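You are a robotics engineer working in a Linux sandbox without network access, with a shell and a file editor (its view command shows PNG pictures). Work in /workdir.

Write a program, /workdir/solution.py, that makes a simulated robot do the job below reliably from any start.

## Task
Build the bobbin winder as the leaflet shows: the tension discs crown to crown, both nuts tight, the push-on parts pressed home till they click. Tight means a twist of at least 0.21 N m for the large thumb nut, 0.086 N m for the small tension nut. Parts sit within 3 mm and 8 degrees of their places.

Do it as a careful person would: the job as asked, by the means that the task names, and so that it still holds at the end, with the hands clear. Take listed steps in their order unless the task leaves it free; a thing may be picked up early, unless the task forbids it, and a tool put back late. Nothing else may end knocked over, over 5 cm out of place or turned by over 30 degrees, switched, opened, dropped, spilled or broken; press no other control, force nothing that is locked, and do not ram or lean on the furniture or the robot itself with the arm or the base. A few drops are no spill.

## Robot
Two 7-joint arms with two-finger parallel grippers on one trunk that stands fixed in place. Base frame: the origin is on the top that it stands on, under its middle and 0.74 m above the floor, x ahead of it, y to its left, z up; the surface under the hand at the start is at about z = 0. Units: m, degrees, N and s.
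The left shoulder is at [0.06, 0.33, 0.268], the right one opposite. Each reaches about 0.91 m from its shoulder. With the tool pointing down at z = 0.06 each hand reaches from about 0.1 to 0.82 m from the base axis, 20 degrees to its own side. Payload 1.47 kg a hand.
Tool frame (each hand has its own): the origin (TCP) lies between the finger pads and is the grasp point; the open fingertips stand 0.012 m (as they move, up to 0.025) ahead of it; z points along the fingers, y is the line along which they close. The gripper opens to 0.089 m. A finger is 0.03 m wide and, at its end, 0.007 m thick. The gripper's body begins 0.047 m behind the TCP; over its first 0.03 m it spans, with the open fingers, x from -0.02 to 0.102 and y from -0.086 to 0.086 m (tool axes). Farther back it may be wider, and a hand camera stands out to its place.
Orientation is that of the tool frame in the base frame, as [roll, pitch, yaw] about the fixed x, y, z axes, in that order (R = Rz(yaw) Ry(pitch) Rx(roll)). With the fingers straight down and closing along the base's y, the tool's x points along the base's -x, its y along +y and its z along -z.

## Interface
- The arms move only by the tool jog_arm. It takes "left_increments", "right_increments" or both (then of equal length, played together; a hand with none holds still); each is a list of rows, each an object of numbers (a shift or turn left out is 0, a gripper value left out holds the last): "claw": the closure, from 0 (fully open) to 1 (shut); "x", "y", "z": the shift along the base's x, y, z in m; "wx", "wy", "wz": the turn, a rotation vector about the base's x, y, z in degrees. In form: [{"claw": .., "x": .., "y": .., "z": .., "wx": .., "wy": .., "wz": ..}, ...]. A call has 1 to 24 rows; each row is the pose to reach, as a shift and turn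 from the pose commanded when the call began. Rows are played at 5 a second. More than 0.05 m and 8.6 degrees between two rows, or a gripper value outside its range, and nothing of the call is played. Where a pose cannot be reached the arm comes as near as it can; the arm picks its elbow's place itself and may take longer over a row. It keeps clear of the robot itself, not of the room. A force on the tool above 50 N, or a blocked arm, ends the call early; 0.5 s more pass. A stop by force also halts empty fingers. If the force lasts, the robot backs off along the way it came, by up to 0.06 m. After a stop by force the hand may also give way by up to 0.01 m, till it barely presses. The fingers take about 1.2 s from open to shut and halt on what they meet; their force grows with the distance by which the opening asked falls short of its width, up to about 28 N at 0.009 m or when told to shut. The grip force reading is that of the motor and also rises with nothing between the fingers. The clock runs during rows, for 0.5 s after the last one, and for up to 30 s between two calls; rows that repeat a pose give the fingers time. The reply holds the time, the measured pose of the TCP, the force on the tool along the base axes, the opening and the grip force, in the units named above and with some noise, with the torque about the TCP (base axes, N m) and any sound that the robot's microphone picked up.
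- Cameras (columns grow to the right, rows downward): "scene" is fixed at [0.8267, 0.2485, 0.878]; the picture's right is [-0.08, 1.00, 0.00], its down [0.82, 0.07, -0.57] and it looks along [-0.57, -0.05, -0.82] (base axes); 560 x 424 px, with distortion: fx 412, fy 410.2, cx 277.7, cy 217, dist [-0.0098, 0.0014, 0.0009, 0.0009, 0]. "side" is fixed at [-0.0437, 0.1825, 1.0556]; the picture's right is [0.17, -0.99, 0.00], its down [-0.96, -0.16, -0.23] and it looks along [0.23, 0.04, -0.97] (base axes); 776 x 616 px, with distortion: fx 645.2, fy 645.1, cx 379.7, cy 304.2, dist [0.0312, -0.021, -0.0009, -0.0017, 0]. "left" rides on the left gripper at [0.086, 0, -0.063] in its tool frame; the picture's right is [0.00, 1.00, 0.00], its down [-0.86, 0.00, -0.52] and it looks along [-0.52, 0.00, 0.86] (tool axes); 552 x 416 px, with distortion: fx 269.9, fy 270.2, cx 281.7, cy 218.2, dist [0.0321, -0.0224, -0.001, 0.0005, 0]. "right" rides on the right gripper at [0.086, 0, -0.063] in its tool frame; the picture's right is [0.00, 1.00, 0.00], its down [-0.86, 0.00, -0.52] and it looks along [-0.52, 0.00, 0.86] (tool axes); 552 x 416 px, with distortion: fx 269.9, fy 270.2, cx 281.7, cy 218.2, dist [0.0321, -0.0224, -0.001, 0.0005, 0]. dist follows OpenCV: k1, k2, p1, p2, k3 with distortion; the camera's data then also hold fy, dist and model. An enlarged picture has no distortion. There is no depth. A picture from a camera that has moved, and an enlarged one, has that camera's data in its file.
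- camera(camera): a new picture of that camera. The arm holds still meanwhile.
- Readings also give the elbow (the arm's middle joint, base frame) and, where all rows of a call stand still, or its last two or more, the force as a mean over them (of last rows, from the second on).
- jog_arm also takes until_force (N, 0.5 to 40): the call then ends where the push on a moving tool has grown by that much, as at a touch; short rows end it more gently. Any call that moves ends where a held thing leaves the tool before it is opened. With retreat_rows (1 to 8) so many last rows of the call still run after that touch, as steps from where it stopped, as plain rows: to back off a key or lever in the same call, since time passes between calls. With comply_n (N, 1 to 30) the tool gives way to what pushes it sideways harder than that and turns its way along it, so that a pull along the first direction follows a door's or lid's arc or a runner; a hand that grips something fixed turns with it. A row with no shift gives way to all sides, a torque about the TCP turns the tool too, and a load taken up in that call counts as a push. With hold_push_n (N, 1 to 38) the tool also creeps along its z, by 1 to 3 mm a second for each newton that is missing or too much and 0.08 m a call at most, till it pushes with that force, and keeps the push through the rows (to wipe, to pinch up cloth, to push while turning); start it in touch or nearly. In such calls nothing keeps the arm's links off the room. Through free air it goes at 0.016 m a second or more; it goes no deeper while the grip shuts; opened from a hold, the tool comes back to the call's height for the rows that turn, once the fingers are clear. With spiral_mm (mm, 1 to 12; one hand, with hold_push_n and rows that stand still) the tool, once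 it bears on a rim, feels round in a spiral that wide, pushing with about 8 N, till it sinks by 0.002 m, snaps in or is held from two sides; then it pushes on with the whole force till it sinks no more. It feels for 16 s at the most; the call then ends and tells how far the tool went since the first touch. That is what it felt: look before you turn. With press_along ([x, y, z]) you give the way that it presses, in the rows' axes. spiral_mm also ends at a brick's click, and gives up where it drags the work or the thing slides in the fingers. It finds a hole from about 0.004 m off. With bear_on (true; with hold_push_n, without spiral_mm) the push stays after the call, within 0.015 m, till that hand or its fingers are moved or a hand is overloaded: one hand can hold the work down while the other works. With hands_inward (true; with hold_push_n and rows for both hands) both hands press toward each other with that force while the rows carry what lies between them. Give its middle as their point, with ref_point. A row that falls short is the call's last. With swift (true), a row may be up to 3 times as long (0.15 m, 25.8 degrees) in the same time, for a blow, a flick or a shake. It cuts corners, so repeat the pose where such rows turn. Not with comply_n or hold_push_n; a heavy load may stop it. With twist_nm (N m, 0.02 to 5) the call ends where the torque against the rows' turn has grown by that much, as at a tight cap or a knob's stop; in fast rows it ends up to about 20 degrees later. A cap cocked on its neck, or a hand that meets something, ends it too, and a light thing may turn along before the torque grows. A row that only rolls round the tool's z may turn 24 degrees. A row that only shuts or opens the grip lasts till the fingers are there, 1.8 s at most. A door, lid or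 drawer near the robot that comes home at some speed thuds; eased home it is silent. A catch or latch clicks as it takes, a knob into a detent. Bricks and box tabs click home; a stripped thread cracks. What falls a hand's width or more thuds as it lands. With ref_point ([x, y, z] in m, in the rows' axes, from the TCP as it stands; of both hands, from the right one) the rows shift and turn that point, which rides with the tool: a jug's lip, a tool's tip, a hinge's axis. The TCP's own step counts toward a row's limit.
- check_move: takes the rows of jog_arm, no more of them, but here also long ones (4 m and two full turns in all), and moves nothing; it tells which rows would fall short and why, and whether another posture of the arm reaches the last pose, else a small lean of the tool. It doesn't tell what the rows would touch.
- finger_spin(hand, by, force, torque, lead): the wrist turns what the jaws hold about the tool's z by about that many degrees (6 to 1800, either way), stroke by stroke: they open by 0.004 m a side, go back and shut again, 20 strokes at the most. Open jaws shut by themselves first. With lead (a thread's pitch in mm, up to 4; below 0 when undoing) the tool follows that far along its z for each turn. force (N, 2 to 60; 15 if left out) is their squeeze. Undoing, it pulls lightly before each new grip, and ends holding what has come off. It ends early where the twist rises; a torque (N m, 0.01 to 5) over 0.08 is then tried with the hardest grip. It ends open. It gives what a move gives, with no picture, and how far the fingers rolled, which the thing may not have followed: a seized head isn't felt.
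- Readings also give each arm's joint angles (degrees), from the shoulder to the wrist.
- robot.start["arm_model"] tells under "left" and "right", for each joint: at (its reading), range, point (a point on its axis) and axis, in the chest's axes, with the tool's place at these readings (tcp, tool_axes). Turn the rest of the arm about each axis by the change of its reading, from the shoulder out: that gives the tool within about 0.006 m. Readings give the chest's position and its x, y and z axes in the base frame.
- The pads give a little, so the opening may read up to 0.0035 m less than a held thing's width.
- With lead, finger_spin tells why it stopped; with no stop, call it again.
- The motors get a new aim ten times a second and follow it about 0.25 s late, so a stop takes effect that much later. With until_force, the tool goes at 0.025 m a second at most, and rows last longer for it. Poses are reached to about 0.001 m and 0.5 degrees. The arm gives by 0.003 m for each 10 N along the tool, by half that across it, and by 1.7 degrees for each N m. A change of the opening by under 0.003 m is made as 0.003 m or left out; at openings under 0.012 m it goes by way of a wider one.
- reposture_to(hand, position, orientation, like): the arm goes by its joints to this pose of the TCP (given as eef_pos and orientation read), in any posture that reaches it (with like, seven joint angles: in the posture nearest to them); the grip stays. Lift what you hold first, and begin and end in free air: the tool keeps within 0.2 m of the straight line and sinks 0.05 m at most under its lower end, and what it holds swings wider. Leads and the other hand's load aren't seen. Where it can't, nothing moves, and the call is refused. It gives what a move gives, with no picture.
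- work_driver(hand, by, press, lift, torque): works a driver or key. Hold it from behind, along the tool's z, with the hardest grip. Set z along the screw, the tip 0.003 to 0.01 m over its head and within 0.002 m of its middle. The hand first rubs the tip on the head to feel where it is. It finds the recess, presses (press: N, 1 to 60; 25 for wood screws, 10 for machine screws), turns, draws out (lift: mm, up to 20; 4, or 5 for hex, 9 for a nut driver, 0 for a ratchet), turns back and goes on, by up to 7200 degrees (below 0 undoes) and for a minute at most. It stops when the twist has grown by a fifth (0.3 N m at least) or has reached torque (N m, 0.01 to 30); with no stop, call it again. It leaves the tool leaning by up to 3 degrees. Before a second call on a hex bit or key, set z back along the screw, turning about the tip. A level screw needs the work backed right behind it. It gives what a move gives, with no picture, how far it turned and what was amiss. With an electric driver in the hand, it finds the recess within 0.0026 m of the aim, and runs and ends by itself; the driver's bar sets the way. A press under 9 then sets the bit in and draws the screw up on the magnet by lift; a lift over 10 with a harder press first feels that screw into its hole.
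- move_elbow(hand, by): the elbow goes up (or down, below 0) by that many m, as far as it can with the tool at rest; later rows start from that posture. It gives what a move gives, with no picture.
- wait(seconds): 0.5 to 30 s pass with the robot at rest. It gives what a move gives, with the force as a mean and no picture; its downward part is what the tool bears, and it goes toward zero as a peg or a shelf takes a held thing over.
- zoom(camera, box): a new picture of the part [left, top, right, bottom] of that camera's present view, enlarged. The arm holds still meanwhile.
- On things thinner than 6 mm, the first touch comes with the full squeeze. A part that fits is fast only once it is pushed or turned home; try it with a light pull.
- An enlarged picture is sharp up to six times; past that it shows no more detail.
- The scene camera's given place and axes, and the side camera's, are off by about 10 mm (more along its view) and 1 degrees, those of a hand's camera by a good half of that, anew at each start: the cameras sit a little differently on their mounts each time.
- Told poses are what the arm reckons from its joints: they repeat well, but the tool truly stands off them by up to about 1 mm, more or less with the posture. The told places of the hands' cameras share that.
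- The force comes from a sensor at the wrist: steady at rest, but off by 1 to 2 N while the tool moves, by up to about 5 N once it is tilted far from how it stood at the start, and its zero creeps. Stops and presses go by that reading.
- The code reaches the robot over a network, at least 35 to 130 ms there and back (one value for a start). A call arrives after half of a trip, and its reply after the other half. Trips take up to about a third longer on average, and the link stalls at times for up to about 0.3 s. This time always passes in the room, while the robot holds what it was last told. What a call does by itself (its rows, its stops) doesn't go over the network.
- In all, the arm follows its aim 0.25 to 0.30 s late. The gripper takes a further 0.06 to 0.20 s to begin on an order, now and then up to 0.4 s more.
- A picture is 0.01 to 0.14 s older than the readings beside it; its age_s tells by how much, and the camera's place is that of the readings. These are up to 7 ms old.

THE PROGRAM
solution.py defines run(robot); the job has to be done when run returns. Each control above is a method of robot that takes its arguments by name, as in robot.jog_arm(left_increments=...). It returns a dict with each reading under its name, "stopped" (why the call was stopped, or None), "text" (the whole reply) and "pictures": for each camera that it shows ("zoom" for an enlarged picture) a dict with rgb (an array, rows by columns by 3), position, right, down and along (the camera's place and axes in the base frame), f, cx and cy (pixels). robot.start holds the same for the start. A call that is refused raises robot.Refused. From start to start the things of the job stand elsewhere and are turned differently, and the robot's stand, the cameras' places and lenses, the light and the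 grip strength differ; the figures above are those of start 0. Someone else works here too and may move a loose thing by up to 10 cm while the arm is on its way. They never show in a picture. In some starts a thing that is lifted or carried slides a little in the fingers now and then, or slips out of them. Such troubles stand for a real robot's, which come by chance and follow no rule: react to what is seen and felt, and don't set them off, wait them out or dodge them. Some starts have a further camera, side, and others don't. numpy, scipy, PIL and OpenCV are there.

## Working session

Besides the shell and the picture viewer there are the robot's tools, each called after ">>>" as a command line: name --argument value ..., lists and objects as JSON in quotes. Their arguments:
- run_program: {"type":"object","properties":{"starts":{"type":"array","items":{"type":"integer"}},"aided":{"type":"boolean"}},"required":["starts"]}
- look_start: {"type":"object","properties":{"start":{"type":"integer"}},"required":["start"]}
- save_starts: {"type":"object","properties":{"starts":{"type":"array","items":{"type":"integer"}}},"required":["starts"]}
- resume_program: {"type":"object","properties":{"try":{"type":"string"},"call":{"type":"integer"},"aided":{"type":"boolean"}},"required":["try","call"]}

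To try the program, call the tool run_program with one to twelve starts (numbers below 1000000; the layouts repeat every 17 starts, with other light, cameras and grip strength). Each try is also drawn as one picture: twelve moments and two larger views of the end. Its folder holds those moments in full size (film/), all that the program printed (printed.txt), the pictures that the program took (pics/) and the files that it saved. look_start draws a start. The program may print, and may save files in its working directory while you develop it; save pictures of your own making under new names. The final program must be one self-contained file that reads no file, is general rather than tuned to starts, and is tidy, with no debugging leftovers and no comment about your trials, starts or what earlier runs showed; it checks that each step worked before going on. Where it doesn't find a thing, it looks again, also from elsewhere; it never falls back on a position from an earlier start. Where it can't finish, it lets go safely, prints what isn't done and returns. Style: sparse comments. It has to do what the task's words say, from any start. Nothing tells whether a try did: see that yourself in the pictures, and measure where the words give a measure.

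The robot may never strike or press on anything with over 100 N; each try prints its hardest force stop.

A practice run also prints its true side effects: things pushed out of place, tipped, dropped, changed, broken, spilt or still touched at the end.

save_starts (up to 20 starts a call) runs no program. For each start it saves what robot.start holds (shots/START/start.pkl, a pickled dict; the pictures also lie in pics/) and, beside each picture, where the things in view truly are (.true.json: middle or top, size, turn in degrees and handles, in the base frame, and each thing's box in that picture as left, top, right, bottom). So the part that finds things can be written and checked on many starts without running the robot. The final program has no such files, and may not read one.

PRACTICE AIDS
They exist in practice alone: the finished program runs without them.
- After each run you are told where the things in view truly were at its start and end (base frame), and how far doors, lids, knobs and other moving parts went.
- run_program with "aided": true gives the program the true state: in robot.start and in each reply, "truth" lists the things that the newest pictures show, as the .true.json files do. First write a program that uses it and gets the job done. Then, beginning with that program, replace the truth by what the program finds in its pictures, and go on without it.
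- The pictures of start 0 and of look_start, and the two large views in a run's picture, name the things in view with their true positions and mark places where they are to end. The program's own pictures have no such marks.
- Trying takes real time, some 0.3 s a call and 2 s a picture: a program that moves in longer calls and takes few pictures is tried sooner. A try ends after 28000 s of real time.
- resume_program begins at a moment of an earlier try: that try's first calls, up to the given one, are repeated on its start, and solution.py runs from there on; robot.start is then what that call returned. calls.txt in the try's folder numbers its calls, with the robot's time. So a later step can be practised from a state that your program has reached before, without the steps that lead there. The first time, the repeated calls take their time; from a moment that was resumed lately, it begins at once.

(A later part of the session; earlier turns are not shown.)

```bash
cd /workdir && cat src/30_kit.py src/40_find.py
```

```text
# ---------------------------------------------------------------- the kit

TOP = 12  # height of the plate and of the peg board
PLATE, BOARD = Slab(268.6, 122.6, TOP), Slab(159.6, 159.6, TOP)
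PEG_PITCH, PEG_SHOULDER = 55, 20
LEAFLET_WIDTH, LEAFLET_HEIGHT, LEAFLET_SLOPE = 420, 310, 60
SITES = {'axle': (-70, 0), 'pin': (-0.6, 0), 'post': (52, -32), 'guide hole': (52, 35), 'spool hole': (105, 12)}
CRANK_RADIUS, CRANK_FOOT = 42, 9.2


def ring(bore, radius, height, inner, outer):
    return Solid([(bore, inner), (bore + inner, 0), (radius - outer, 0), (radius, outer), (radius, height - outer),
                  (radius - outer, height), (bore + inner, height), (bore, height - inner)])


def stud(collar, shoulder, radius, height, chamfer):
    return Solid([(0, 0), (collar, 0), (collar, shoulder - 0.5), (collar - 0.5, shoulder), (radius, shoulder),
                  (radius, height - chamfer), (radius - chamfer, height), (0, height)])


def upside_down(solid):
    return Solid((solid.outline * [1, -1] + [0, solid.height])[::-1])


HOLE = Solid([(0, 0), (3.45, 0), (3.45, 0.02), (0, 0.02)])
SCREW = Solid([(0, 0), (4.5, 0), (4.5, 1), (3.7, 2), (0, 2)])
CRANK_PIN = Solid([(0, 0), (3, 0), (3, 15.4), (2, 16.4), (0, 16.4)])
FIXTURES = {'axle': stud(12, 6, 4, 44, 1.5), 'pin': stud(8, 4, 3, 17.5, 1), 'post': stud(7.5, 12, 3, 46, 1.3),
            'guide hole': HOLE, 'spool hole': HOLE}
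SCREWS = [(u, v, 0) for u in (-124.2, 124.2) for v in (-51.1, 51.1)]
DISC = Solid([(3.33, 0), (13, 0), (13, 1.5), (10, 2.63), (7, 3.45), (3.33, 4)])

BUSH = ring(4.25, 8, 24.3, 1, 1)
SPINDLE = Solid([(0, 0), (12.1, 0), (12.5, 0.4), (12.5, 1.4), (12, 1.9), (9, 1.9), (9, 20.9), (8, 21.9), (2.9, 21.9),
                 (2.9, 34.9), (1.9, 35.9), (0, 35.9)])
BOBBIN = Solid([(3.1, 0), (10.2, 0), (10.2, 1.2), (4.8, 1.2), (4.8, 10.3), (10.2, 10.3), (10.2, 11.5), (3.5, 11.5),
                (3.1, 11.1)])
WHEEL = Solid([(8.26, 1), (9.26, 0), (53.5, 0), (55, 1.5), (55, 7.7), (53.5, 9.2), (50.8, 9.2), (50.75, 9.15),
               (49.6, 9.15), (49.55, 9.2), (16, 9.2), (16, 21.6), (15.4, 22.2), (8.76, 22.2), (8.26, 21.7)])
THUMB_NUT = Solid([(4.3, 0), (9, 0), (9, 3), (14, 3), (14, 14.5), (13.5, 15), (4.9, 15), (4.3, 14.4)])
KNOB = Solid([(0, 0), (8.2, 0), (9, 0.8), (9, 17.5), (10.5, 23), (10.5, 30), (9.7, 32.4), (7.5, 34), (0, 34)])
GUIDE_POST = Solid([(0, 0), (2, 0), (3, 1), (3, 8), (7, 8), (7, 24), (4.2, 27), (4.2, 29), (7, 32), (7, 39.5),
                    (6.2, 41), (4.5, 42), (0, 42)])
SPOOL_PIN = Solid([(0, 0), (2, 0), (3, 1), (3, 8), (9, 8), (9, 15.2), (8.2, 16), (3.25, 16), (3.25, 85), (2.25, 86),
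                   (0, 86)])
SPOOL = Solid([(3.7, 0), (13.5, 0), (13.5, 4.1), (10.5, 4.1), (12.5, 8), (12.5, 47.5), (10.5, 51.4), (13.5, 51.4),
               (13.5, 55.5), (3.7, 55.5)])
STOPPER = Solid([(3.2, 0), (14, 0), (14, 2.3), (13.5, 2.8), (8, 2.8), (8, 12.3), (7.3, 13), (4, 13), (3.2, 12.2)])

# The jaws take a part by a width at a height, their tips that much deeper.
Hold = namedtuple('Hold', 'width height depth')

# The parts in the leaflet's order. Each slides a way along its host, till its foot is seat above the host's foot.
Part = namedtuple('Part', 'solid tint holds host way seat')
PARTS = {
    'bush': Part(BUSH, 'brass', [Hold(16, 17, 8)], 'axle', 38, 6),
    'spindle': Part(SPINDLE, 'steel', [Hold(18, 17, 10)], 'pin', 13.5, 4),
    'tyre': Part(ring(9.17, 14, 8, 1, 1.6), 'black', [Hold(28, 4, 3)], 'spindle', 19.9, 2),
    'bobbin': Part(BOBBIN, 'steel', [Hold(20.4, 6, 6)], 'spindle', 13.9, 22),
    'wheel': Part(WHEEL, 'red', [Hold(32, 17, 5.5)], 'bush', 23.9, 0.4),
    'washer': Part(ring(4.34, 12.5, 2.4, 0.6, 0.5), 'steel', [Hold(25, 1.2, 4)], 'axle', 13.7, 30.3),
    'large nut': Part(THUMB_NUT, 'brass', [Hold(28, 9, 5)], 'axle', 11.3, 32.7),
    'knob': Part(KNOB, 'wood', [Hold(21, 26, 8)], 'crank pin', 16.4, 0),
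    'lower disc': Part(DISC, 'steel', [Hold(26, 0.8, 4)], 'post', 34, 12),
    'upper disc': Part(upside_down(DISC), 'steel', [Hold(26, 3.2, 4)], 'post', 30, 16),
    'spring': Part(ring(4.8, 6.3, 14.2, 0.5, 0.5), 'black', [Hold(12.6, 9, 6)], 'post', 26, 20),
    'small nut': Part(ring(3.3, 10.4, 12, 0.6, 0.5), 'black', [Hold(20.8, 7, 4.5)], 'post', 12, 34),
    'guide post': Part(GUIDE_POST, 'white', [Hold(14, 35, 16), Hold(14, 18, 16)], 'guide hole', 8, -8),
    'spool pin': Part(SPOOL_PIN, 'steel', [Hold(6.5, 44, 16)], 'spool hole', 8, -8),
    'felt': Part(ring(3.9, 16, 4, 0.7, 0.5), 'red', [Hold(32, 2, 4)], 'spool pin', 70, 16),
    'spool': Part(SPOOL, 'green', [Hold(27, 52, 12)], 'spool pin', 66, 20),
    'stopper': Part(STOPPER, 'blue', [Hold(16, 9, 4.5), Hold(28, 1.4, 4)], 'spool pin', 10.5, 75.5)}
REVERSIBLE = ('bush', 'tyre', 'bobbin', 'washer', 'spring', 'small nut', 'felt', 'spool')
SNUG = ('bush', 'spindle', 'bobbin', 'wheel')
PUSH_ON = ('tyre', 'knob', 'guide post', 'spool pin', 'stopper')
NUTS = {'large nut': (1.25, 0.21), 'small nut': (1.0, 0.086)}  # pitch and least twist in N m

# Ranges of log(red / green), log(blue / green) and log(green).
TINTS = {'brass': ((0, 0.9), (-4, -0.6), (0, 9)), 'wood': ((0.2, 0.6), (-0.85, -0.35), (3.6, 9)),
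         'red': ((0.55, 4), (-0.6, 0.3), (0, 9)), 'green': ((-4, -0.2), (-0.5, 0.2), (0, 9)),
         'blue': ((-4, 0), (0.25, 4), (0, 9)), 'black': ((-0.3, 0.35), (-0.35, 0.25), (0, 3.9)),
         'steel': ((-0.2, 0.4), (-0.35, 0.2), (3.5, 9)), 'white': ((-0.2, 0.3), (-0.3, 0.2), (3.8, 9))}


def tint_match(name, colours, distance):
    """From 0 to 1, how well colours suit a part; steel mirrors any colour, so from close by its outline has to do."""
    tint, light = PARTS[name].tint, np.log(colours.reshape(-1, 3) + 10)
    hues, (low, high) = np.c_[light[:, ::2] - light[:, 1:2], light[:, 1]], np.transpose(TINTS[tint])
    share = ((hues > low) & (hues < high)).all(1).sum() / max(len(hues), 1)
    return np.clip(4 * share, 0.8 * (tint == 'steel' and distance < 230), 1)


def on_plate(plate, site, height=0):
    return plate @ frame((*SITES[site], height))


def plate_bodies(plate):
    return ([(solid, on_plate(plate, site)) for site, solid in FIXTURES.items()]
            + [(SCREW, plate @ frame(at)) for at in SCREWS])


def blocks_of(solid, pose):
    """Upright cylinders that fill a body."""
    levels = np.unique(solid.outline[:, 1])
    radii = [np.flatnonzero(solid.mask[int((a + b) / 2 / solid.GRAIN) + 4]).max(initial=0) * solid.GRAIN + 0.3
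             for a, b in zip(levels, levels[1:])]
    runs = []
    for low, high, radius in zip(levels, levels[1:], radii):
        if runs and abs(radius - runs[-1][2]) < 2.5:
            runs[-1] = (runs[-1][0], high, max(radius, runs[-1][2]))
        else:
            runs.append((low, high, radius))
    return [cylinder(pose @ frame(low * Z), radius, high - low) for low, high, radius in runs]


def crank_of(wheel):
    return wheel @ frame((CRANK_RADIUS, 0, CRANK_FOOT))


def bodies_of(name, pose):
    return [(PARTS[name].solid, pose)] + [(CRANK_PIN, crank_of(pose))] * (name == 'wheel')


def skin_of(solid):
    """Small spheres over the outside of a body."""
    return np.array([(r * np.cos(angle), r * np.sin(angle), z, 1) for r, z in solid.outline
                     for angle in np.linspace(0, 2 * np.pi, int(np.clip(r, 8, 24)), False)])


# ---------------------------------------------------------------- finding things

YAWS = np.arange(0, 360, 15)


class Bench(Rig):
    """Finds the plate, the leaflet, the peg board and the loose parts."""

    def __init__(self, robot):
        super().__init__(robot)
        self.plate = self.room = self.board = self.leaflet = None
        self.start_shape = np.vstack([self.body(hand, hand.joints)[0] for hand in self.hands])

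    def ready_hands(self):
        return sorted((hand for hand in self.hands if hand.plate is not None), key=lambda hand: hand is not self.busy)

    def look(self, hands, point, distance, span, yaws=YAWS, yaw_costs=0, skip=()):
        """Brings a hand's camera to see a point from this distance; returns the hand and its picture."""
        poses, costs = [], []
        for tilt in (0, -18, 18):
            for yaw, cost in zip(yaws, np.broadcast_to(yaw_costs, len(yaws))):
                pose = downward(yaw, tilt)
                poses.append(moved(pose, point - apply(pose, CAMERA_AT + distance * unit(np.array([-0.47, 0, 1])))))
                costs.append(cost + abs(tilt) / 18)
        sight = self.in_sight([apply(pose, CAMERA_AT) for pose in poses], point, ('unseen', *skip))
        costs = costs + 6 * np.exp(-np.maximum(sight, 0) / (0.12 * span))
        options = [option._replace(cost=option.cost + (hand is not hands[0]))
                   for hand in hands for option in self.options(hand, poses, FULL_OPENING, costs=costs)]
        option = self.reach(sorted(options, key=lambda option: option.cost))
        if option is None:
            return None, None
        if option.hand.width < FULL_OPENING - 5:
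            self.set_jaws(option.hand, FULL_OPENING)
        return option.hand, self.zoom(option.hand, point, span)

    def set_plate(self, plate):
        self.plate = plate
        self.room = plate if place_of(plate) @ plate[:3, 1] > 0 else plate @ frame(turn=180 * Z)
        self.room = moved(self.room, -place_of(self.room) * Z)
        self.things['plate'] = [box(plate, -PLATE.half - TOP * Z, PLATE.half)]
        for site in ('axle', 'pin', 'post'):
            self.things[site] = blocks_of(FIXTURES[site], on_plate(plate, site))

    def set_leaflet(self, foot, half_width):
        """The leaflet leans back from its foot line, and the bench may end right behind it."""
        self.leaflet = (foot, half_width)
        slope = foot @ frame(turn=LEAFLET_SLOPE * X)
        depth = LEAFLET_HEIGHT * np.cos(np.radians(LEAFLET_SLOPE))
        self.things['leaflet'] = [box(slope, (-half_width, -4, -60), (half_width, LEAFLET_HEIGHT, 6)),
                                  box(foot, (-half_width, 0.6 * depth, 0), (half_width, 1.3 * depth, 160))]
        own = np.vstack([self.start_shape, [(*hand.foot, 150) for hand in self.hands]])
        local = apply(inverse(self.room), own[:, :3])
        back = max(apply(inverse(self.room), place_of(foot))[1] + depth, (local[:, 1] + own[:, 3]).max())
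        left, right = min(-580, local[:, 0].min() - 150), max(580, local[:, 0].max() + 300)
        self.things['walls'] = [box(self.room, low, high) for low, high in (
            ((-2000, back, 0), (2000, 2000, 2000)), ((-2000, -2000, 0), (left, 2000, 2000)),
            ((right, -2000, 0), (2000, 2000, 2000)))]

    def find_plate(self):
        """Finds the plate, with the hands kept high and over the ground that the arms covered at the start."""
        for hand in self.hands:
            self.jog(hand, moved(hand.aim, max(0, 400 - hand.pose[2, 3]) * Z), FULL_OPENING)
        self.things['unseen'] = [box(frame(), (-900, -900, 0), (900, 900, 95))]
        sides = [frame(turn=yaw * Z) for yaw in YAWS[::2]]
        reaches = [(self.start_shape[:, :3] @ side[:3, 0] + self.start_shape[:, 3]).max() for side in sides]
        self.things['walls'] = [box(side, (max(reach, 250) + 10, -2000, 0), (2000, 2000, 2000))
                                for side, reach in zip(sides, reaches)]
        for distance in (470, 520, 490, 560):
            pictures = [self.call('camera', camera=name)['pictures'][name] for name in self.robot.start['pictures']]
            guesses = [find_dark_slab(View(picture), PLATE, TOP) for picture in pictures]
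            for _, guess in sorted(guesses, key=lambda guess: -guess[0] + 9 * (norm(place_of(guess[1])) > 750))[:3]:
                nearer = sorted(self.hands, key=lambda hand: norm(hand.foot - place_of(guess)))
                hand, view = self.look(nearer, place_of(guess), distance, 330,
                                       yaw_costs=self.random.uniform(0, 1, len(YAWS)))
                if view is not None and self.confirm_plate(view):
                    return hand
        raise Impasse('the base plate was not found')

    def confirm_plate(self, view):
        rough, found = find_dark_slab(view, PLATE, TOP)[1], []
        for way in (rough, rough @ frame(turn=180 * Z)):
            def bodies(x):
                return [(view, *body) for body in plate_bodies(shifted(way, x))]

            x = fit_from_afar(bodies, np.zeros(6), [15, 15, 9, 0.7, 0.7, 3], 35)
            shares = [view.support(solid, pose, slack=1.2)[0] for _, solid, pose in bodies(x)]
            found.append((np.mean(shares[:len(FIXTURES)]), shifted(way, x)))
        (worse, _), (better, plate) = sorted(found, key=lambda entry: entry[0])
        #L log('   plate %.2f %.2f' % (worse, better), place_of(plate))
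        if better < max(0.4, worse + 0.15):
            return False
        self.set_plate(frame((*place_of(plate)[:2], TOP), heading(plate[:3, 0]) * Z))
        self.set_leaflet(self.room @ frame((40, 140, 0)), 320)
        return True

    def calibrate(self, hand):
        """Learns how the camera truly sits on the hand, and where the plate stands by this arm's reckoning."""
        views, seen, plate = [], [], self.plate
        for height, along in ((240, 0), (200, -40), (170, 40), (125, -65), (125, 65), (125, 0)):
            crowding = sum((3 * np.cos(np.radians(YAWS - yaw) / 2) ** 8 for yaw in seen), 0 * YAWS)
            poses = [moved(downward(yaw), apply(plate, (share * along, 0, height)))
                     for share in (1, 0.5, 0) for yaw in YAWS]
            costs = np.add.outer([0, 2, 4], crowding).ravel()
            option = self.reach(self.options(hand, poses, FULL_OPENING, costs=costs))
            if option is not None:
                seen.append(heading(option.pose[:, 0]))
                views.append(self.zoom(hand, place_of(option.pose) - (height - 10) * Z, height))
        if len(views) < 3:
            return

        def bodies(x):
            listed = plate_bodies(shifted(plate, np.r_[x[6:9], 0, 0, x[9]]))
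            for view in views:
                view.set_mount(frame(x[:3], x[3:6]))
            return [(view, solid, pose) for view in views for solid, pose in listed]

        sigma = np.array([7, 7, 9, 0.8, 0.8, 0.8, 12, 12, 0.05, 3])
        x = fit_from_afar(bodies, fit_from_afar(bodies, np.zeros(10), sigma, 27), sigma, 12)
        x = fit(bodies, x, sigma, [2.5, 1.5, 1, 0.7])
        plate, x[6:] = shifted(plate, np.r_[x[6:9], 0, 0, x[9]]), 0
        x[8] = self.feel_plate(hand, plate) - plate[2, 3]
        x[:3] += x[8] * CAMERA[:3, :3].T @ -Z
        x = fit(bodies, x, sigma, [1, 0.7, 0.5, 0.5])
        if np.median([view.support(solid, pose, slack=0.4)[0] for view, solid, pose in bodies(x)
                      if view.shows(place_of(pose))]) > 0.3:
            hand.mount, hand.plate = frame(x[:3], x[3:6]), shifted(plate, np.r_[x[6:9], 0, 0, x[9]])

    def feel_plate(self, hand, plate):
        """The height of the plate's top, by a light touch of the shut fingertips."""
        self.set_jaws(hand, 10)
        reach = tip_reach(hand.width)
        poses = [moved(downward(yaw), apply(plate, (u, v, reach + 5))) for yaw in YAWS
                 for u, v in ((5, 38), (-25, -38), (-25, 38))]
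        option = self.reach(self.options(hand, poses, hand.width, rise=85, near=('plate',), held=('unseen',)))
        level = plate[2, 3]
        if option is not None:
            self.jog(hand, option.pose)
            if self.jog(hand, raised(option.pose, -9), step=1, until_force=3):
                level = np.clip(hand.pose[2, 3] - reach, level - 2, level + 2)
            self.jog(hand, option.hover, FULL_OPENING)
        return level

    def find_leaflet(self, hand):
        """Finds the line where the bench's colour gives way to the whiter paper."""
        toward = heading(-self.room[:3, 1])
        _, view = self.look([hand], apply(self.room, (40, 170, 0)), 450, 600, toward + np.array([0, -15, 15]))
        if view is None:
            return
        us, vs, count = np.arange(-400, 480, 2), np.arange(90, 360, 2), LEAFLET_WIDTH // 2
        found = []
        for yaw in np.arange(-14, 14.1, 1):
            base = self.room @ frame(turn=yaw * Z)
            image, shown = view.from_above(base, us, vs)
            white = np.where(shown, np.log((image[..., 2] + 8) / (image[..., 1] + 8)), np.nan)
            rise = np.nan_to_num(np.clip(white[6:] - white[:-6], -0.12, 0.12)).astype(np.float32)
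            found.append((cv2.GaussianBlur(cv2.blur(rise, (count, 1)), (1, 7), 1.5), base))
        score, base = max(found, key=lambda entry: entry[0].max())
        row = score.max(1).argmax()
        likely = us[score[row] > 0.96 * score.max()]
        if score.max() > 0.03:
            self.set_leaflet(base @ frame(((likely[0] + likely[-1]) / 2, vs[row + 3], 0)),
                             (LEAFLET_WIDTH + likely[-1] - likely[0]) / 2 + 5)

    def find_board(self, view):
        back = inverse(self.plate)
        contrast, rough = find_dark_slab(view, BOARD, TOP, lambda at: (abs(apply(back, at)) < PLATE.half + 8)[..., :2].all(-1))
        if contrast < 0.35:
            return
        starts = [shifted(rough, np.r_[rough[:3, :2] @ (u, v), 0, 0, 0]) for u in (-7, 0, 7) for v in (-7, 0, 7)]
        poses = [shifted(start, fit(lambda x: [(view, BOARD, shifted(start, x))], np.zeros(6), [6, 6, 0.1, 0.1, 0.1, 3],
                                    [4, 3, 2, 1.5])) for start in starts]
        board = max(poses + [self.board] * (self.board is not None), key=lambda pose: view.support(BOARD, pose, slack=1)[0])
        self.board = board
        self.things['board'] = [box(self.board, -BOARD.half - TOP * Z, BOARD.half)]
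        self.things['pegs'] = [cylinder(self.board @ frame((u * PEG_PITCH, v * PEG_PITCH, 0)), 6.5, 11)
                               for u in (-1, 0, 1) for v in (-1, 0, 1)]

    def in_view(self, view, points):
        """Whether the picture shows these places on the bench, and some room round them."""
        framed = view.shows(points[:, None] + 16 * np.array([X, -X, Y, -Y])).all(1) & (norm(points - view.eye) < 560)
        return framed & (self.in_sight(view.eye, points, ('unseen', 'pegs', *PARTS, *SITES)) > 2)

    def on_bench(self, points):
        solid = [block for name in ('leaflet', 'walls', 'mast', 'feet') for block in self.things[name]]
        return distances(solid, np.c_[points, np.full(len(points), 4)]) > 0
```

```bash
cd /workdir && cat src/50_pick.py
```

```text
# ---------------------------------------------------------------- taking and putting down

CARRY_HEIGHT = 68
LEANS = tuple(sign * lean for lean in (0, 12, 20, 26, 35, 45, 55, 63, 70) for sign in (1, -1))

# A held part is to come down by rise to any of the poses, and may be let go above it by any of the lifts.
Goal = namedtuple('Goal', 'poses rise lifts leans')


def squared(pose):
    """The same axis and foot, with x in the upright plane through the axis."""
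    return frame(place_of(pose), heading(axis_of(pose)) * Z) @ frame(turn=tilt_of(pose) * Y)


def reversed_pose(name, pose):
    return pose @ frame(PARTS[name].solid.height * Z, 180 * X)


def spun(pose):
    return np.array([pose @ frame(turn=spin * Z) for spin in YAWS])


class Picker(Store):
    """Takes loose parts so that they can be brought to a goal, by way of the bench if need be."""

    def grasps(self, name, pose, hold, leans):
        """Tool poses that take a part across its axis with the fingertips clear of its support, and their costs."""
        contact, skin = apply(pose, hold.height * Z), apply(pose, skin_of(PARTS[name].solid)[:, :3])
        headroom = contact[2] - self.support_under(middle_of(name, pose))[1] - 0.7
        tools, costs = [], []
        for yaw in YAWS:
            square = squared(pose) @ downward(yaw)
            plumb = 5 * round(np.degrees(np.arctan2(-square[2, 0], -square[2, 2])) / 5)
            for tilt in {0, *(plumb + lean for lean in leans)}:
                tool = square @ frame(turn=tilt * Y)
                lean, roll, down = -tool[2, :3]
                room = headroom - abs(roll) * (hold.width / 2 + 7)
                least = np.clip(FINGER_HALF_WIDTH - min(room, hold.depth + 12 * abs(lean)) / (2 * abs(lean) + 1e-6), 0, 10)
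                asides = {np.sign(lean) * least, *((-9, 9) if leans or tilt else ())}
                for aside in asides if down > 0.3 > abs(roll) else ():
                    depth = min(hold.depth, (room - FINGER_HALF_WIDTH * abs(lean) + aside * lean) / down)
                    at = moved(tool, contact - apply(tool, (aside, 0, tip_reach(hold.width) - depth)))
                    x, y, z = apply(inverse(at), skin).T
                    wider = (abs(y) > hold.width / 2 + 0.5) & (abs(x) < FINGER_HALF_WIDTH + 1) & (z < tip_reach(hold.width) + 0.5)
                    if depth > min(2.5, headroom - 0.3) and not wider.any():
                        tools.append(at)
                        costs.append(abs(tilt) / 25 + 2 * lean ** 2 + 12 * abs(roll) + 4 / max(depth, 1) + abs(aside) / 8)
        return np.reshape(tools, (-1, 4, 4)), np.array(costs)

    def grasp_room(self, name, pose, hold, tools):
        """The room round the fingers while they close on a part."""
        near = (name, self.support_under(middle_of(name, pose))[0])
        return np.minimum(*(self.hand_room(tools, hold.width + more, near=near, held=('unseen',)) for more in (0, 11)))

    def place_options(self, hand, name, grip, width, goal):
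        """Ways to bring a part, gripped like this, to a goal; each is tagged with the part's pose and the lift."""
        tools, held = goal.poses @ inverse(grip), (name, 'unseen')
        lifts = np.full(len(tools), np.inf)
        for lift in goal.lifts:
            index = np.flatnonzero(lifts == np.inf)
            room = np.minimum(*(self.hand_room(raised(tools[index], lift), width + more, held=held) for more in (1.5, 7)))
            lifts[index[room > 0.7]] = lift
        index = np.flatnonzero(lifts < np.inf)
        poses, tools, lifts = goal.poses[index], tools[index], lifts[index]
        return [option._replace(tag=(poses[option.tag], lifts[option.tag])) for option in self.options(
            hand, raised(tools, lifts), width + 7, goal.rise - lifts, 0.3 * lifts, held=held)]

    def plan(self, name, pose, goal):
        """Ways to take a part from which it can be brought to a goal; each is tagged with the part's pose and the hold."""
        part, plans, onward, cheapest = PARTS[name], [], {}, np.inf
        near = (name, self.support_under(middle_of(name, pose))[0])
        rise = max(CARRY_HEIGHT, part.solid.height * abs(pose[2, 2]) + 25 - part.holds[0].height + part.holds[0].depth)
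        for leans in ((), goal.leans)[:1 + bool(goal.leans)]:
            picks = []
            for way_up in [pose, reversed_pose(name, pose)] if name in REVERSIBLE else [pose]:
                for hold in part.holds[:None if leans else 1]:
                    tools, costs = self.grasps(name, way_up, hold, leans)
                    costs = costs + 12 * np.exp(-self.grasp_room(name, pose, hold, tools).clip(-5) / 0.8)
                    picks += [pick._replace(tag=(way_up, hold), cost=pick.cost + 0.5 * (hand is not self.busy))
                              for hand in self.ready_hands()
                              for pick in self.options(hand, tools, hold.width + 11, rise, costs, near, ('unseen',))
                              if pick.cost < 40]
            for pick in sorted(picks, key=lambda pick: pick.cost):
                if pick.cost > cheapest + 1:
                    break
                grip = inverse(pick.pose) @ pick.tag[0]
                key = (pick.hand.side, *np.round(np.r_[place_of(grip) / 2, 12 * grip[:3, 0 if name == 'wheel' else 2]]))
                if key not in onward:
                    onward[key] = self.place_options(pick.hand, name, grip, pick.tag[1].width, goal)[:1]
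                for place in onward[key]:
                    plans.append(pick._replace(cost=pick.cost + place.cost))
                    cheapest = min(cheapest, plans[-1].cost)
            if cheapest < 13:
                break
        return sorted(plans, key=lambda plan: plan.cost)

    def pick(self, name, goal):
        """Takes a loose part; returns the hand, or None if no grasp leads to the goal."""
        for count in range(4):
            option = self.reach(self.plan(name, self.loose[name].pose, goal))
            if option is None:
                return None
            hand, (planned, hold) = option.hand, option.tag
            self.set_jaws(hand, hold.width + 11)
            self.inspect(hand, name)
            pose = self.loose[name].pose
            pose = reversed_pose(name, pose) if name in REVERSIBLE and axis_of(pose) @ axis_of(planned) < 0 else pose
            before, after = (apply(each, hold.height * Z) for each in (planned, pose))
            turn = turn_between(planned, pose) if name == 'wheel' else np.degrees(np.cross(axis_of(planned), axis_of(pose)))
            #L log('PICK', name, hand.side, 'cost %.1f' % option.cost, 'lean %.0f' % (180 - tilt_of(option.pose)), 'off', after - before, turn, 'grip', place_of(inverse(option.pose) @ planned))
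            target = frame(after, turn) @ frame(-before) @ option.pose
            change = max(norm(after - before) / 3, abs(after - before)[2], norm(turn) / 4)
            if (axis_of(pose) @ axis_of(planned) > 0 and change < 1 + count / 3
                    and self.grasp_room(name, pose, hold, target[None])[0] > 1 - count / 2):
                self.grasp(hand, name, pose, hold, target)
                return hand
        raise Trouble(f'the {name} could not be measured')

    def grasp(self, hand, name, pose, hold, target):
        tips = apply(target, finger_spheres(hold.width)[-4:, :3])[:, 2].min() - 0.5
        top = apply(pose, skin_of(PARTS[name].solid)[:, :3])[:, 2].max()
        advance = (tip_reach(hold.width) - tip_reach(hand.width)) * -target[2, 2]
        close_to_support = tips < self.support_under(middle_of(name, pose))[1] + 1.5
        self.jog(hand, raised(target, max(top + 8 - tips, 10)))
        if (self.jog(hand, raised(target, 3), step=4, until_force=4)
                or self.jog(hand, raised(target, -(advance + 2) * close_to_support), step=1, until_force=3)):
            self.jog(hand, raised(hand.aim, advance + 0.4))
        elif close_to_support:
            self.jog(hand, target)
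        if hand.pose[2, 3] < target[2, 3] + 2.5:
            self.jog(hand, hand.aim, 0, dwell=2)
        self.forget(middle_of(name, pose), 5)
        self.last_seen[name] = middle_of(name, pose)
        if not hold.width - 4 < hand.width < hold.width + 2:
            raise Trouble(f'the fingers missed the {name}')
        grip = inverse(hand.pose) @ pose
        contact = apply(grip, hold.height * Z)
        square = np.degrees(np.cross(axis_of(grip), unit(axis_of(grip) * [1, 0, 1])))
        hand.held, hand.held_width, hand.came_from = name, hand.width, pose
        self.set_grip(hand, frame(contact * [1, 0, 1], square) @ frame(-contact) @ grip)
        self.sort_out()
        self.measure_grip(hand, resting=True)
        self.jog(hand, raised(hand.aim, 6), step=3)
        self.withdraw(hand)

    def set_grip(self, hand, grip):
        hand.grip, hand.load = grip, carried(grip[None], skin_of(PARTS[hand.held].solid))[0]

    def measure_grip(self, hand, resting=False):
        """Sees how the part sits between the fingers; tells whether it has slid.

        One picture hardly tells a shift along the fingers from one across them. But while the part still rests its
        height is known, and later it is far likelier to slide down than aside."""
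        name = hand.held
        view = self.zoom(hand, middle_of(name, hand.pose @ hand.grip), 22 + size_of(name))
        down = unit(-view.tool[2, :3] * [1, 0, 1])
        axes = np.array([np.cross(Y, down), Y, down])

        def grip_at(x):
            return swung(name, hand.grip, np.r_[x[:3] @ axes, x[3:]])

        def bodies(x):
            return [(view, *body) for body in bodies_of(name, view.tool @ grip_at(x))]

        def share(x, slack=0.25):
            found, length = view.support(*bodies(x)[0][1:], slack=slack)
            return found * min(1, length / (whole + 1e-6))

        def fitted(asides, drops, tilts, sigma):
            starts = np.array([(aside, 0, drop, 0, tilt, 0) for aside in asides for drop in drops for tilt in tilts], float)
            rough = max(starts, key=lambda x: share(x, 0.6) - 0.015 * norm(x * [1, 0, 1, 0, 0.3, 0]))
            return fit(bodies, rough, sigma, [2, 1.2, 0.7, 0.4, 0.3])

        whole = view.support(*bodies(np.zeros(6))[0][1:])[1]
        if resting:
            x = fitted([0], [0], [0], [1.5, 0.5, 0.15, 0.4, 0.5, 2])
        else:
            x = fitted([0], range(-4, 9), [0], [0.12, 0.3, 2, 0.3, 0.4, 2])
            free = fitted(np.arange(-7.5, 8, 1.5), (-4, -2, 0, 2, 4), range(-20, 21, 5), [2, 0.5, 2, 0.7, 4, 2])
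            #L log('   likely', x, '%.2f' % share(x), 'free', free, '%.2f' % share(free))
            x = free if share(free) > share(x) + 0.3 else x
        self.set_grip(hand, grip_at(x))
        #L log('GRIP', name, 'rest' if resting else '', x, '%.2f' % share(0 * x)); truth_grip(hand)
        return (abs(x[[0, 2, 4]]) > [1.5, 1.5, 3]).any()

    def let_go(self, hand, width):
        hand.empty()
        self.set_jaws(hand, width + 8)
        self.withdraw(hand)

    def free_spots(self):
        """A few places on the bench with room round them, within easy reach of the hands; the best first."""
        grid = apply(self.room, np.mgrid[-400:401:20, -280:141:20, 0:1].reshape(3, -1).T)
        room = distances(self.blocks(('bench', 'unseen')), np.c_[grid + 6 * Z, np.zeros(len(grid))])
        stretch = np.mean([((norm(grid - hand.foot) - 420) / 160) ** 2 for hand in self.ready_hands()], 0)
        costs, spots = 12 * np.exp(-room / 35) + stretch + norm(grid - place_of(self.plate)) / 300, []
        for _ in range(3):
            spots.append(grid[costs.argmin()])
            costs = costs + 20 * (norm(grid - spots[-1]) < 130)
        return spots

    def rests(self, name):
        """Poses in which a part may be let go on a free spot, grouped by tilt and spot, the more upright first."""
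        solid, spots = PARTS[name].solid, self.free_spots()
        tilts = [tilt_of(stance) for stance in solid.stances]
        if tilts[0] < 1:
            tipping = np.degrees(np.arctan2(solid.outline[solid.outline[:, 1] < 0.1, 0].max(), solid.middle[2]))
            tilts += [share * tipping for share in (0.4, 0.8) if tipping > 40]
        return [standing(solid, tilt, spot) for tilt in sorted(tilts) for spot in spots]

    def bench_goal(self, poses, lifts=(0, 2, 4)):
        return Goal(np.concatenate([spun(pose) for pose in poses]), CARRY_HEIGHT, lifts, LEANS)

    def set_down(self, hand, wished=()):
        """Puts the held part on the bench: as wished, or so that it rests, or back, or else just as it is held."""
        name = hand.held
        as_held = standing(PARTS[name].solid, tilt_of(hand.pose @ hand.grip), self.free_spots()[0])
        goals = [self.bench_goal(poses) for poses in (*wished, *self.rests(name), [hand.came_from])]
        for goal in goals + [self.bench_goal(as_held, range(0, 30, 3))]:
            option = self.reach(self.place_options(hand, name, hand.grip, hand.held_width, goal))
            if option is not None:
                self.jog(hand, raised(option.pose, 14))
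                self.jog(hand, raised(option.pose, -1.5 * (option.tag[1] == 0)), step=1.5, until_force=3)
                self.last_seen[name] = middle_of(name, hand.pose @ hand.grip)
                return self.let_go(hand, hand.width + 4)
        raise Impasse(f'the {name} can be neither put on nor put down')

    def rearrange(self, name, goal):
        """Moves a part to a free spot, more upright than it is or at least so that it can go to its goal."""
        tilt = tilt_of(self.loose[name].pose)
        tilt = min(tilt, 180 - tilt) if name in REVERSIBLE else tilt
        for poses in self.rests(name):
            if tilt_of(poses[0]) > tilt - 20:
                poses = [pose for pose in poses if tilt_of(pose) < tilt + 35 and self.plan(name, pose, goal)]
            hand = self.pick(name, self.bench_goal(poses)) if poses else None
            if hand is not None:
                #L log('REARRANGE', name, tilt, '->', tilt_of(poses[0]), place_of(poses[0]))
                return self.set_down(hand, [poses])
        raise Trouble(f'the {name} is out of reach')

    def fetch(self, name, goal):
        """Gets a part into a hand so that it can go to its goal, and returns the hand."""
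        for count in range(5):
            if not self.sure_of(name):
                self.find(name)
            hand = self.pick(name, goal)
            if hand is not None:
                return hand
            if count == 0:
                hand, _ = self.look(self.ready_hands(), middle_of(name, self.loose[name].pose), 170, 200, skip=(name,))
                if hand is not None:
                    self.inspect(hand, name)
            else:
                self.rearrange(name, goal)
        raise Trouble(f'the {name} is out of reach')
```

```bash
cd /workdir && cat src/45_parts.py
```

```text
Guess = namedtuple('Guess', 'score share pose')
LYING = ('knob', 'guide post', 'spring')
SURE = 30


def best(guesses):
    return max(guesses.values(), key=lambda guess: guess.score)


def where(guesses):
    name = max(guesses, key=lambda name: guesses[name].score)
    return middle_of(name, guesses[name].pose)


def middle_of(name, pose):
    return apply(pose, PARTS[name].solid.middle)


def size_of(name):
    return max(2 * PARTS[name].solid.radius, PARTS[name].solid.height)


def swung(name, pose, x):
    """A part's pose, moved by x[:3] and turned about its middle by x[3:]."""
    middle = PARTS[name].solid.middle
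    return shifted(pose @ frame(middle), x) @ frame(-middle)


def standing(solid, tilt, spot):
    """Poses of a body tilted like this, with its middle over a spot and its lowest point on the bench."""
    pose = frame(turn=tilt * Y) @ frame(-solid.middle)
    pose = raised(pose, -apply(pose, solid.outline @ [X, Z])[:, 2].min())
    return [frame(spot, yaw * Z) @ pose for yaw in YAWS[::3][:None if tilt > 1 else 1]]


def crowned(view, pose):
    """From -1, for a disc's flat face with its even shade, to 1 for the highlights of a crown."""
    angles = np.radians(np.arange(0, 360, 10))
    rings = np.multiply.outer([6, 8.5, 11], np.c_[np.cos(angles), np.sin(angles), 0 * angles]) + 3 * Z
    light = np.log(view.sample(view.project(apply(pose, rings))) + 10)
    unrest = np.median(norm(light - np.roll(light, 3, 1))) * np.median(norm(light[0] - light[2]))
    return np.clip(np.log(unrest / 0.085 + 1e-6), -1, 1)


def find_on_crank(view, wheel, solid, lifts=(0,)):
    """How clearly a body shows at the crank's place on the wheel, and the wheel's pose that puts the crank there."""
    def turned(x):
        return wheel @ frame(turn=x[0] * Z) @ frame(x[1] * X)

    def body(x):
        return solid, crank_of(turned(x)) @ frame(x[2] * Z)

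    others = [(WHEEL, wheel)]
    rough = sorted(((angle, 0, lift) for angle in np.arange(-180, 180, 1.5) for lift in lifts),
                   key=lambda x: -np.prod(view.support(*body(x), others, 0.9)))
    fine = [fit(lambda x: [(view, *body(x))], x, [2, 0.7, 0.3 * len(lifts)], [1.5, 1, 0.6], others) for x in rough[:6]]
    x = max(fine, key=lambda x: view.support(*body(x), others, 0.35)[0])
    #L log('   crank', solid is KNOB, x, view.support(*body(x), others, 0.35))
    share, length = view.support(*body(x), others, 0.35)
    return (share - 0.35) * length, turned(x)


class Store(Bench):
    """Keeps track of the loose parts."""

    def __init__(self, robot):
        super().__init__(robot)
        self.sightings, self.loose, self.built = [], {}, {}

    def pose_of(self, name):
        return self.plate @ self.built[name] if name in self.built else self.loose.get(name, (None,))[-1]

    def sure_of(self, name):
        return name in self.loose and self.loose[name].score > SURE

    def known(self):
        return [name for name in PARTS if name in self.built or self.sure_of(name)]

    def unbuilt(self):
        return [name for name in PARTS if name not in self.built and all(hand.held != name for hand in self.hands)]

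    def support_under(self, point):
        """What a thing at this place rests on, and how high that is."""
        if 'wheel' in self.known() and 17 < norm((point - place_of(self.pose_of('wheel')))[:2]) < WHEEL.radius:
            return 'wheel', self.pose_of('wheel')[2, 3] + CRANK_FOOT
        for name, slab, pose in (('plate', PLATE, self.plate), ('board', BOARD, self.board)):
            if pose is not None and (abs(apply(inverse(pose), point)) < slab.half)[:2].all():
                return name, TOP
        return 'bench', 0

    def spots(self, view):
        """Places on the bench at which the picture shows something."""
        spots = []
        for pixel in round_spots(view, 7 * view.scale_at(view.on_level(view.size / 2, 0))):
            levels = [self.support_under(view.on_level(pixel, z + 8))[1] for z in (27, 11, 0)]
            spots.append(view.on_level(pixel, 8 + next(level for level, z in zip(levels, (25, 8, 0)) if level >= z)))
        spots = np.reshape(spots, (-1, 3))
        return spots[self.in_view(view, spots) & self.on_bench(spots)]

    def stances(self, name, spot, any_stance):
        """Poses in which a part may rest near this spot, and how far it may be off them."""
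        solid, (support, level) = PARTS[name].solid, self.support_under(spot)
        on_board, poses = support == 'board', []
        for pose in solid.stances:
            if pose[2, 2] > 0.99 or (pose[2, 2] < -0.99 and any_stance and 'disc' not in name and name not in REVERSIBLE):
                poses.append(pose)
            elif abs(pose[2, 2]) < 0.99 and (any_stance or name in LYING):
                poses += [frame(turn=yaw * Z) @ pose for yaw in range(0, 360, 12 if solid.height > 30 else 20)]
        if on_board and name == 'spool pin':
            poses.append(frame(-12 * Z))
        loose = on_board or any_stance
        if loose and solid.height < solid.radius:
            poses += [pose for tilt in ((8, 16, 26) if name == 'wheel' else [22]) for pose in standing(solid, tilt, -Z)]
        return [raised(pose, level + 4 * on_board) for pose in poses], [3, 3, 0.4 + 2.6 * loose] + [1 + 5 * loose] * 2 + [10]

    def appraise(self, view, name, pose, sigma):
        """Fits a part to the picture and tells how well it explains what is seen."""
        solid = PARTS[name].solid
        pose = view.slide(solid, pose, 4)[1]
        x = fit(lambda x: [(view, solid, swung(name, pose, x))], np.zeros(6), sigma, [2, 1.2, 0.7, 0.4])
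        pose = swung(name, pose, x)
        share, length = view.support(solid, pose)
        if length < 40:
            return Guess(0, 0, pose)
        tint = tint_match(name, view.colours_in(solid, pose), norm(view.eye - place_of(pose)))
        score = (length * (share - 0.3) - ((x / sigma)[2:5] ** 2).sum()) * (0.2 + 0.8 * tint)
        if name in ('lower disc', 'upper disc', 'washer'):
            score *= min(1, 1 + 0.5 * crowned(view, pose) * (1 if name == 'lower disc' else -1))
        return Guess(score, share * tint, pose)

    def recognise(self, view, spot, names, any_stance=False):
        """What the thing at this spot may be, as a guess for each name."""
        pixel, tries = view.project(spot), []
        patch = cv2.getRectSubPix(view.smooth, (int(36 * view.scale_at(spot)),) * 2, tuple(pixel))[::3, ::3]
        for name in names:
            solid = PARTS[name].solid
            if tint_match(name, patch, norm(view.eye - spot)) > 0.04:
                poses, sigma = self.stances(name, spot, any_stance)
                middles = [middle_of(name, pose) for pose in poses]
                slid = [view.slide(solid, moved(pose, view.on_level(pixel, middle[2]) - middle), min(26, 6 + size_of(name) / 2))
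                        for pose, middle in zip(poses, middles)]
                tries += [(score, name, pose, sigma) for score, pose in sorted(slid, key=lambda s: -s[0])[:2 + any_stance]]
        tries.sort(key=lambda entry: -entry[0])
        guesses = {}
        for score, name, pose, sigma in tries[:8 + 4 * any_stance]:
            if score > max(8, 0.4 * tries[0][0]):
                guess = self.appraise(view, name, pose, sigma)
                if guess.share > 0.4 and guess.score > guesses.get(name, (12,))[0]:
                    guesses[name] = guess._replace(pose=self.put_down(view, name, guess.pose))
        #L log('   seen', spot.round(), [(n, round(g.score), round(g.share, 2), round(tilt_of(g.pose)), middle_of(n, g.pose).round(1).tolist()) for n, g in sorted(guesses.items(), key=lambda e: -e[1].score)[:3]])
        return guesses

    def put_down(self, view, name, pose):
        """A part's pose, put down on its support if the picture allows that."""
        solid, middle = PARTS[name].solid, middle_of(name, pose)
        stance = min(solid.stances, key=lambda stance: abs(tilt_of(stance) - tilt_of(pose)))
        stance = frame(turn=heading(axis_of(pose)) * Z) @ (np.eye(4) if pose[2, 2] > 0.9 else stance)
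        (support, level), rest = self.support_under(middle), middle_of(name, stance)
        levels = [level]
        if support == 'board' and abs(pose[2, 2]) > 0.9:
            levels = [TOP + PARTS[name].seat] if name == 'spool pin' else [level, PEG_SHOULDER]

        def fitted(height):
            start = moved(stance, view.on_level(view.project(middle), height + rest[2]) - rest)
            found = swung(name, start, fit(lambda x: [(view, solid, swung(name, start, x))], np.zeros(6),
                                           [1, 1, 0.02, 0.02, 0.02, 4], [1.2, 0.7, 0.4, 0.3]))
            no_peg = height == PEG_SHOULDER and distances(self.things['pegs'], np.r_[found[:2, 3], TOP + 5, 0]) > -3
            return view.support(solid, found, slack=0.15)[0] - 0.2 * no_peg, found

        resting = max(map(fitted, levels), key=lambda entry: entry[0])[1]
        askew = angle_between(axis_of(stance), axis_of(pose)) * (3 if name == 'wheel' else 1)
        off = max(askew / 7, abs(middle_of(name, resting) - middle)[2] / (3.5 * len(levels)))
        return resting if off < max(1, norm(view.eye - middle) / 130) else pose

    def forget(self, point, radius):
        self.sightings = [guesses for guesses in self.sightings if norm(where(guesses) - point) > radius]
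        self.sort_out()

    def note(self, guesses):
        """Adds a sighting, unless a better one of the same thing is at hand."""
        if guesses and all(best(old).score < best(guesses).score for old in self.sightings
                           if norm(where(old) - where(guesses)) < 14):
            self.forget(where(guesses), 14)
            self.sightings.append(guesses)
            self.sort_out()

    def sort_out(self):
        """Gives each name to one of the things seen, so that the scores add up to the most."""
        names = self.unbuilt()
        scores = np.array([[guesses.get(name, (0,))[0] for name in names] for guesses in self.sightings])
        scores = scores.reshape(len(self.sightings), len(names))
        self.loose = {names[k]: self.sightings[i][names[k]] for i, k in zip(*linear_sum_assignment(scores, True))
                      if scores[i, k] > 0}
        for name in PARTS:
            pose = self.pose_of(name)
            self.things[name] = [] if pose is None else [block for body in bodies_of(name, pose) for block in blocks_of(*body)]

    def taken(self, points):
        """How near these points come to something that is known."""
        blocks = [block for name in (*self.known(), 'axle', 'pin', 'post') for block in self.things[name]]
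        marks = apply(self.plate, [*SCREWS, (*SITES['guide hole'], 0), (*SITES['spool hole'], 0),
                                   *(PLATE.half * [[1, 1, 0], [1, -1, 0], [-1, 1, 0], [-1, -1, 0]])])
        return min(distances(blocks, np.c_[points, np.zeros(len(points))]).min(), norm(marks[:, None] - points).min() - 4)

    def scan(self, point, any_stance, wanted=None, yaw_costs=0):
        """Looks at the bench round a point and closer at all that is new there; returns the picture.

        A wanted part is also looked for right next to the things that are known."""
        hand, view = self.look(self.ready_hands(), point, 340, 300, yaw_costs=yaw_costs)
        if view is None:
            return None
        if self.board is None or view.shows(place_of(self.board), -60):
            self.find_board(view)
        for guesses in list(self.sightings):
            name = max(guesses, key=lambda name: guesses[name].score)
            if (self.in_view(view, where(guesses)[None])[0]
                    and view.support(PARTS[name].solid, guesses[name].pose, slack=2)[0] < 0.3):
                self.forget(where(guesses), 1)
        closer = None
        for spot in self.spots(view) if 'wheel' in self.unbuilt() else ():
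            if not self.sure_of('wheel'):
                self.note(self.recognise(view, spot, ['wheel'], any_stance))
        for spot in self.spots(view):
            pixel = view.project(spot)
            new = self.taken(np.linspace(view.on_level(pixel, 0), view.on_level(pixel, 90), 40)) > 3
            if new or (wanted and not self.sure_of(wanted) and norm(spot - point) < 120):
                if closer is None or norm(closer.project(spot) - closer.size / 2) > 60 + 50 * (not new):
                    closer = self.zoom(hand, spot, 80)
                guesses = self.recognise(closer, spot, self.unbuilt() if new else [wanted], any_stance)
                if new or (guesses and self.taken(where(guesses)[None]) > 1):
                    self.note(guesses)
        return view

    def search(self, names, around, any_stance=False):
        """Looks over the bench, outward from a point, till these parts are found."""
        grid = np.mgrid[-480:481:20, -340:301:20, 8:9].reshape(3, -1).T
        unseen = apply(self.room, grid)
        unseen = unseen[self.on_bench(unseen)]
        for _ in range(16):
            if all(self.sure_of(name) for name in names) or not len(unseen):
                break
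            worth = np.exp(-(norm(unseen - around) / 150) ** 1.5)
            apart = norm(unseen[:, None] - unseen)
            point = unseen[(np.exp(-(apart / 120) ** 2) @ worth).argmax()]
            view = self.scan(point, any_stance)
            seen = norm(unseen - point) < (70 if view is None else 30)
            unseen = unseen[~(seen if view is None else seen | self.in_view(view, unseen))]

    def find(self, name):
        """Looks for a part where it was last seen, from several sides, and then all over the bench."""
        around, crowding = self.last_seen.get(name, place_of(self.board if self.board is not None else self.plate)), 0
        around = np.r_[around[:2], 8]
        for count in range(4):
            if count == 2:
                self.search([name], around, True)
            if self.sure_of(name):
                return
            view = self.scan(around, True, name if count else None, crowding)
            if view is not None:
                crowding = crowding + 5 * np.cos(np.radians(YAWS - heading(view.eye - around)) / 2) ** 4
        if name not in self.loose:
            raise Impasse(f'the {name} was not found')

    def survey(self):
        hand = retried(self.find_plate)
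        retried(self.find_leaflet, hand)
        for each in (hand, self.other(hand)):
            retried(self.calibrate, each)
        if not self.ready_hands():
            raise Impasse('neither hand camera could be lined up with the base plate')
        self.set_plate(self.ready_hands()[0].plate)
        retried(self.scan, apply(self.plate, (PLATE.half[0] + 100, 0, 0)), False)
        retried(self.search, PARTS, place_of(self.plate))
        self.things['unseen'] = [box(frame(), (-900, -900, 0), (900, 900, 56))]

    def inspect(self, hand, name):
        """Measures a loose part from close by."""
        spot = middle_of(name, self.loose[name].pose)
        view = self.zoom(hand, spot, 22 + 1.1 * size_of(name))
        guesses = self.recognise(view, spot, self.unbuilt(), name in self.last_seen or tilt_of(self.loose[name].pose) > 30)
        self.forget(spot, 14)
        self.note(guesses)
        if name not in guesses or self.loose.get(name) is not guesses[name] or guesses[name].score < 0.7 * SURE:
            self.last_seen[name] = spot
            raise Trouble(f'the {name} is not where it was')
        if name == 'wheel':
            pose = guesses[name].pose
            pose = frame(place_of(pose), turn_between(np.eye(4), find_on_crank(view, pose, CRANK_PIN)[1]))
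            guesses[name] = guesses[name]._replace(pose=pose)
            self.sort_out()
```

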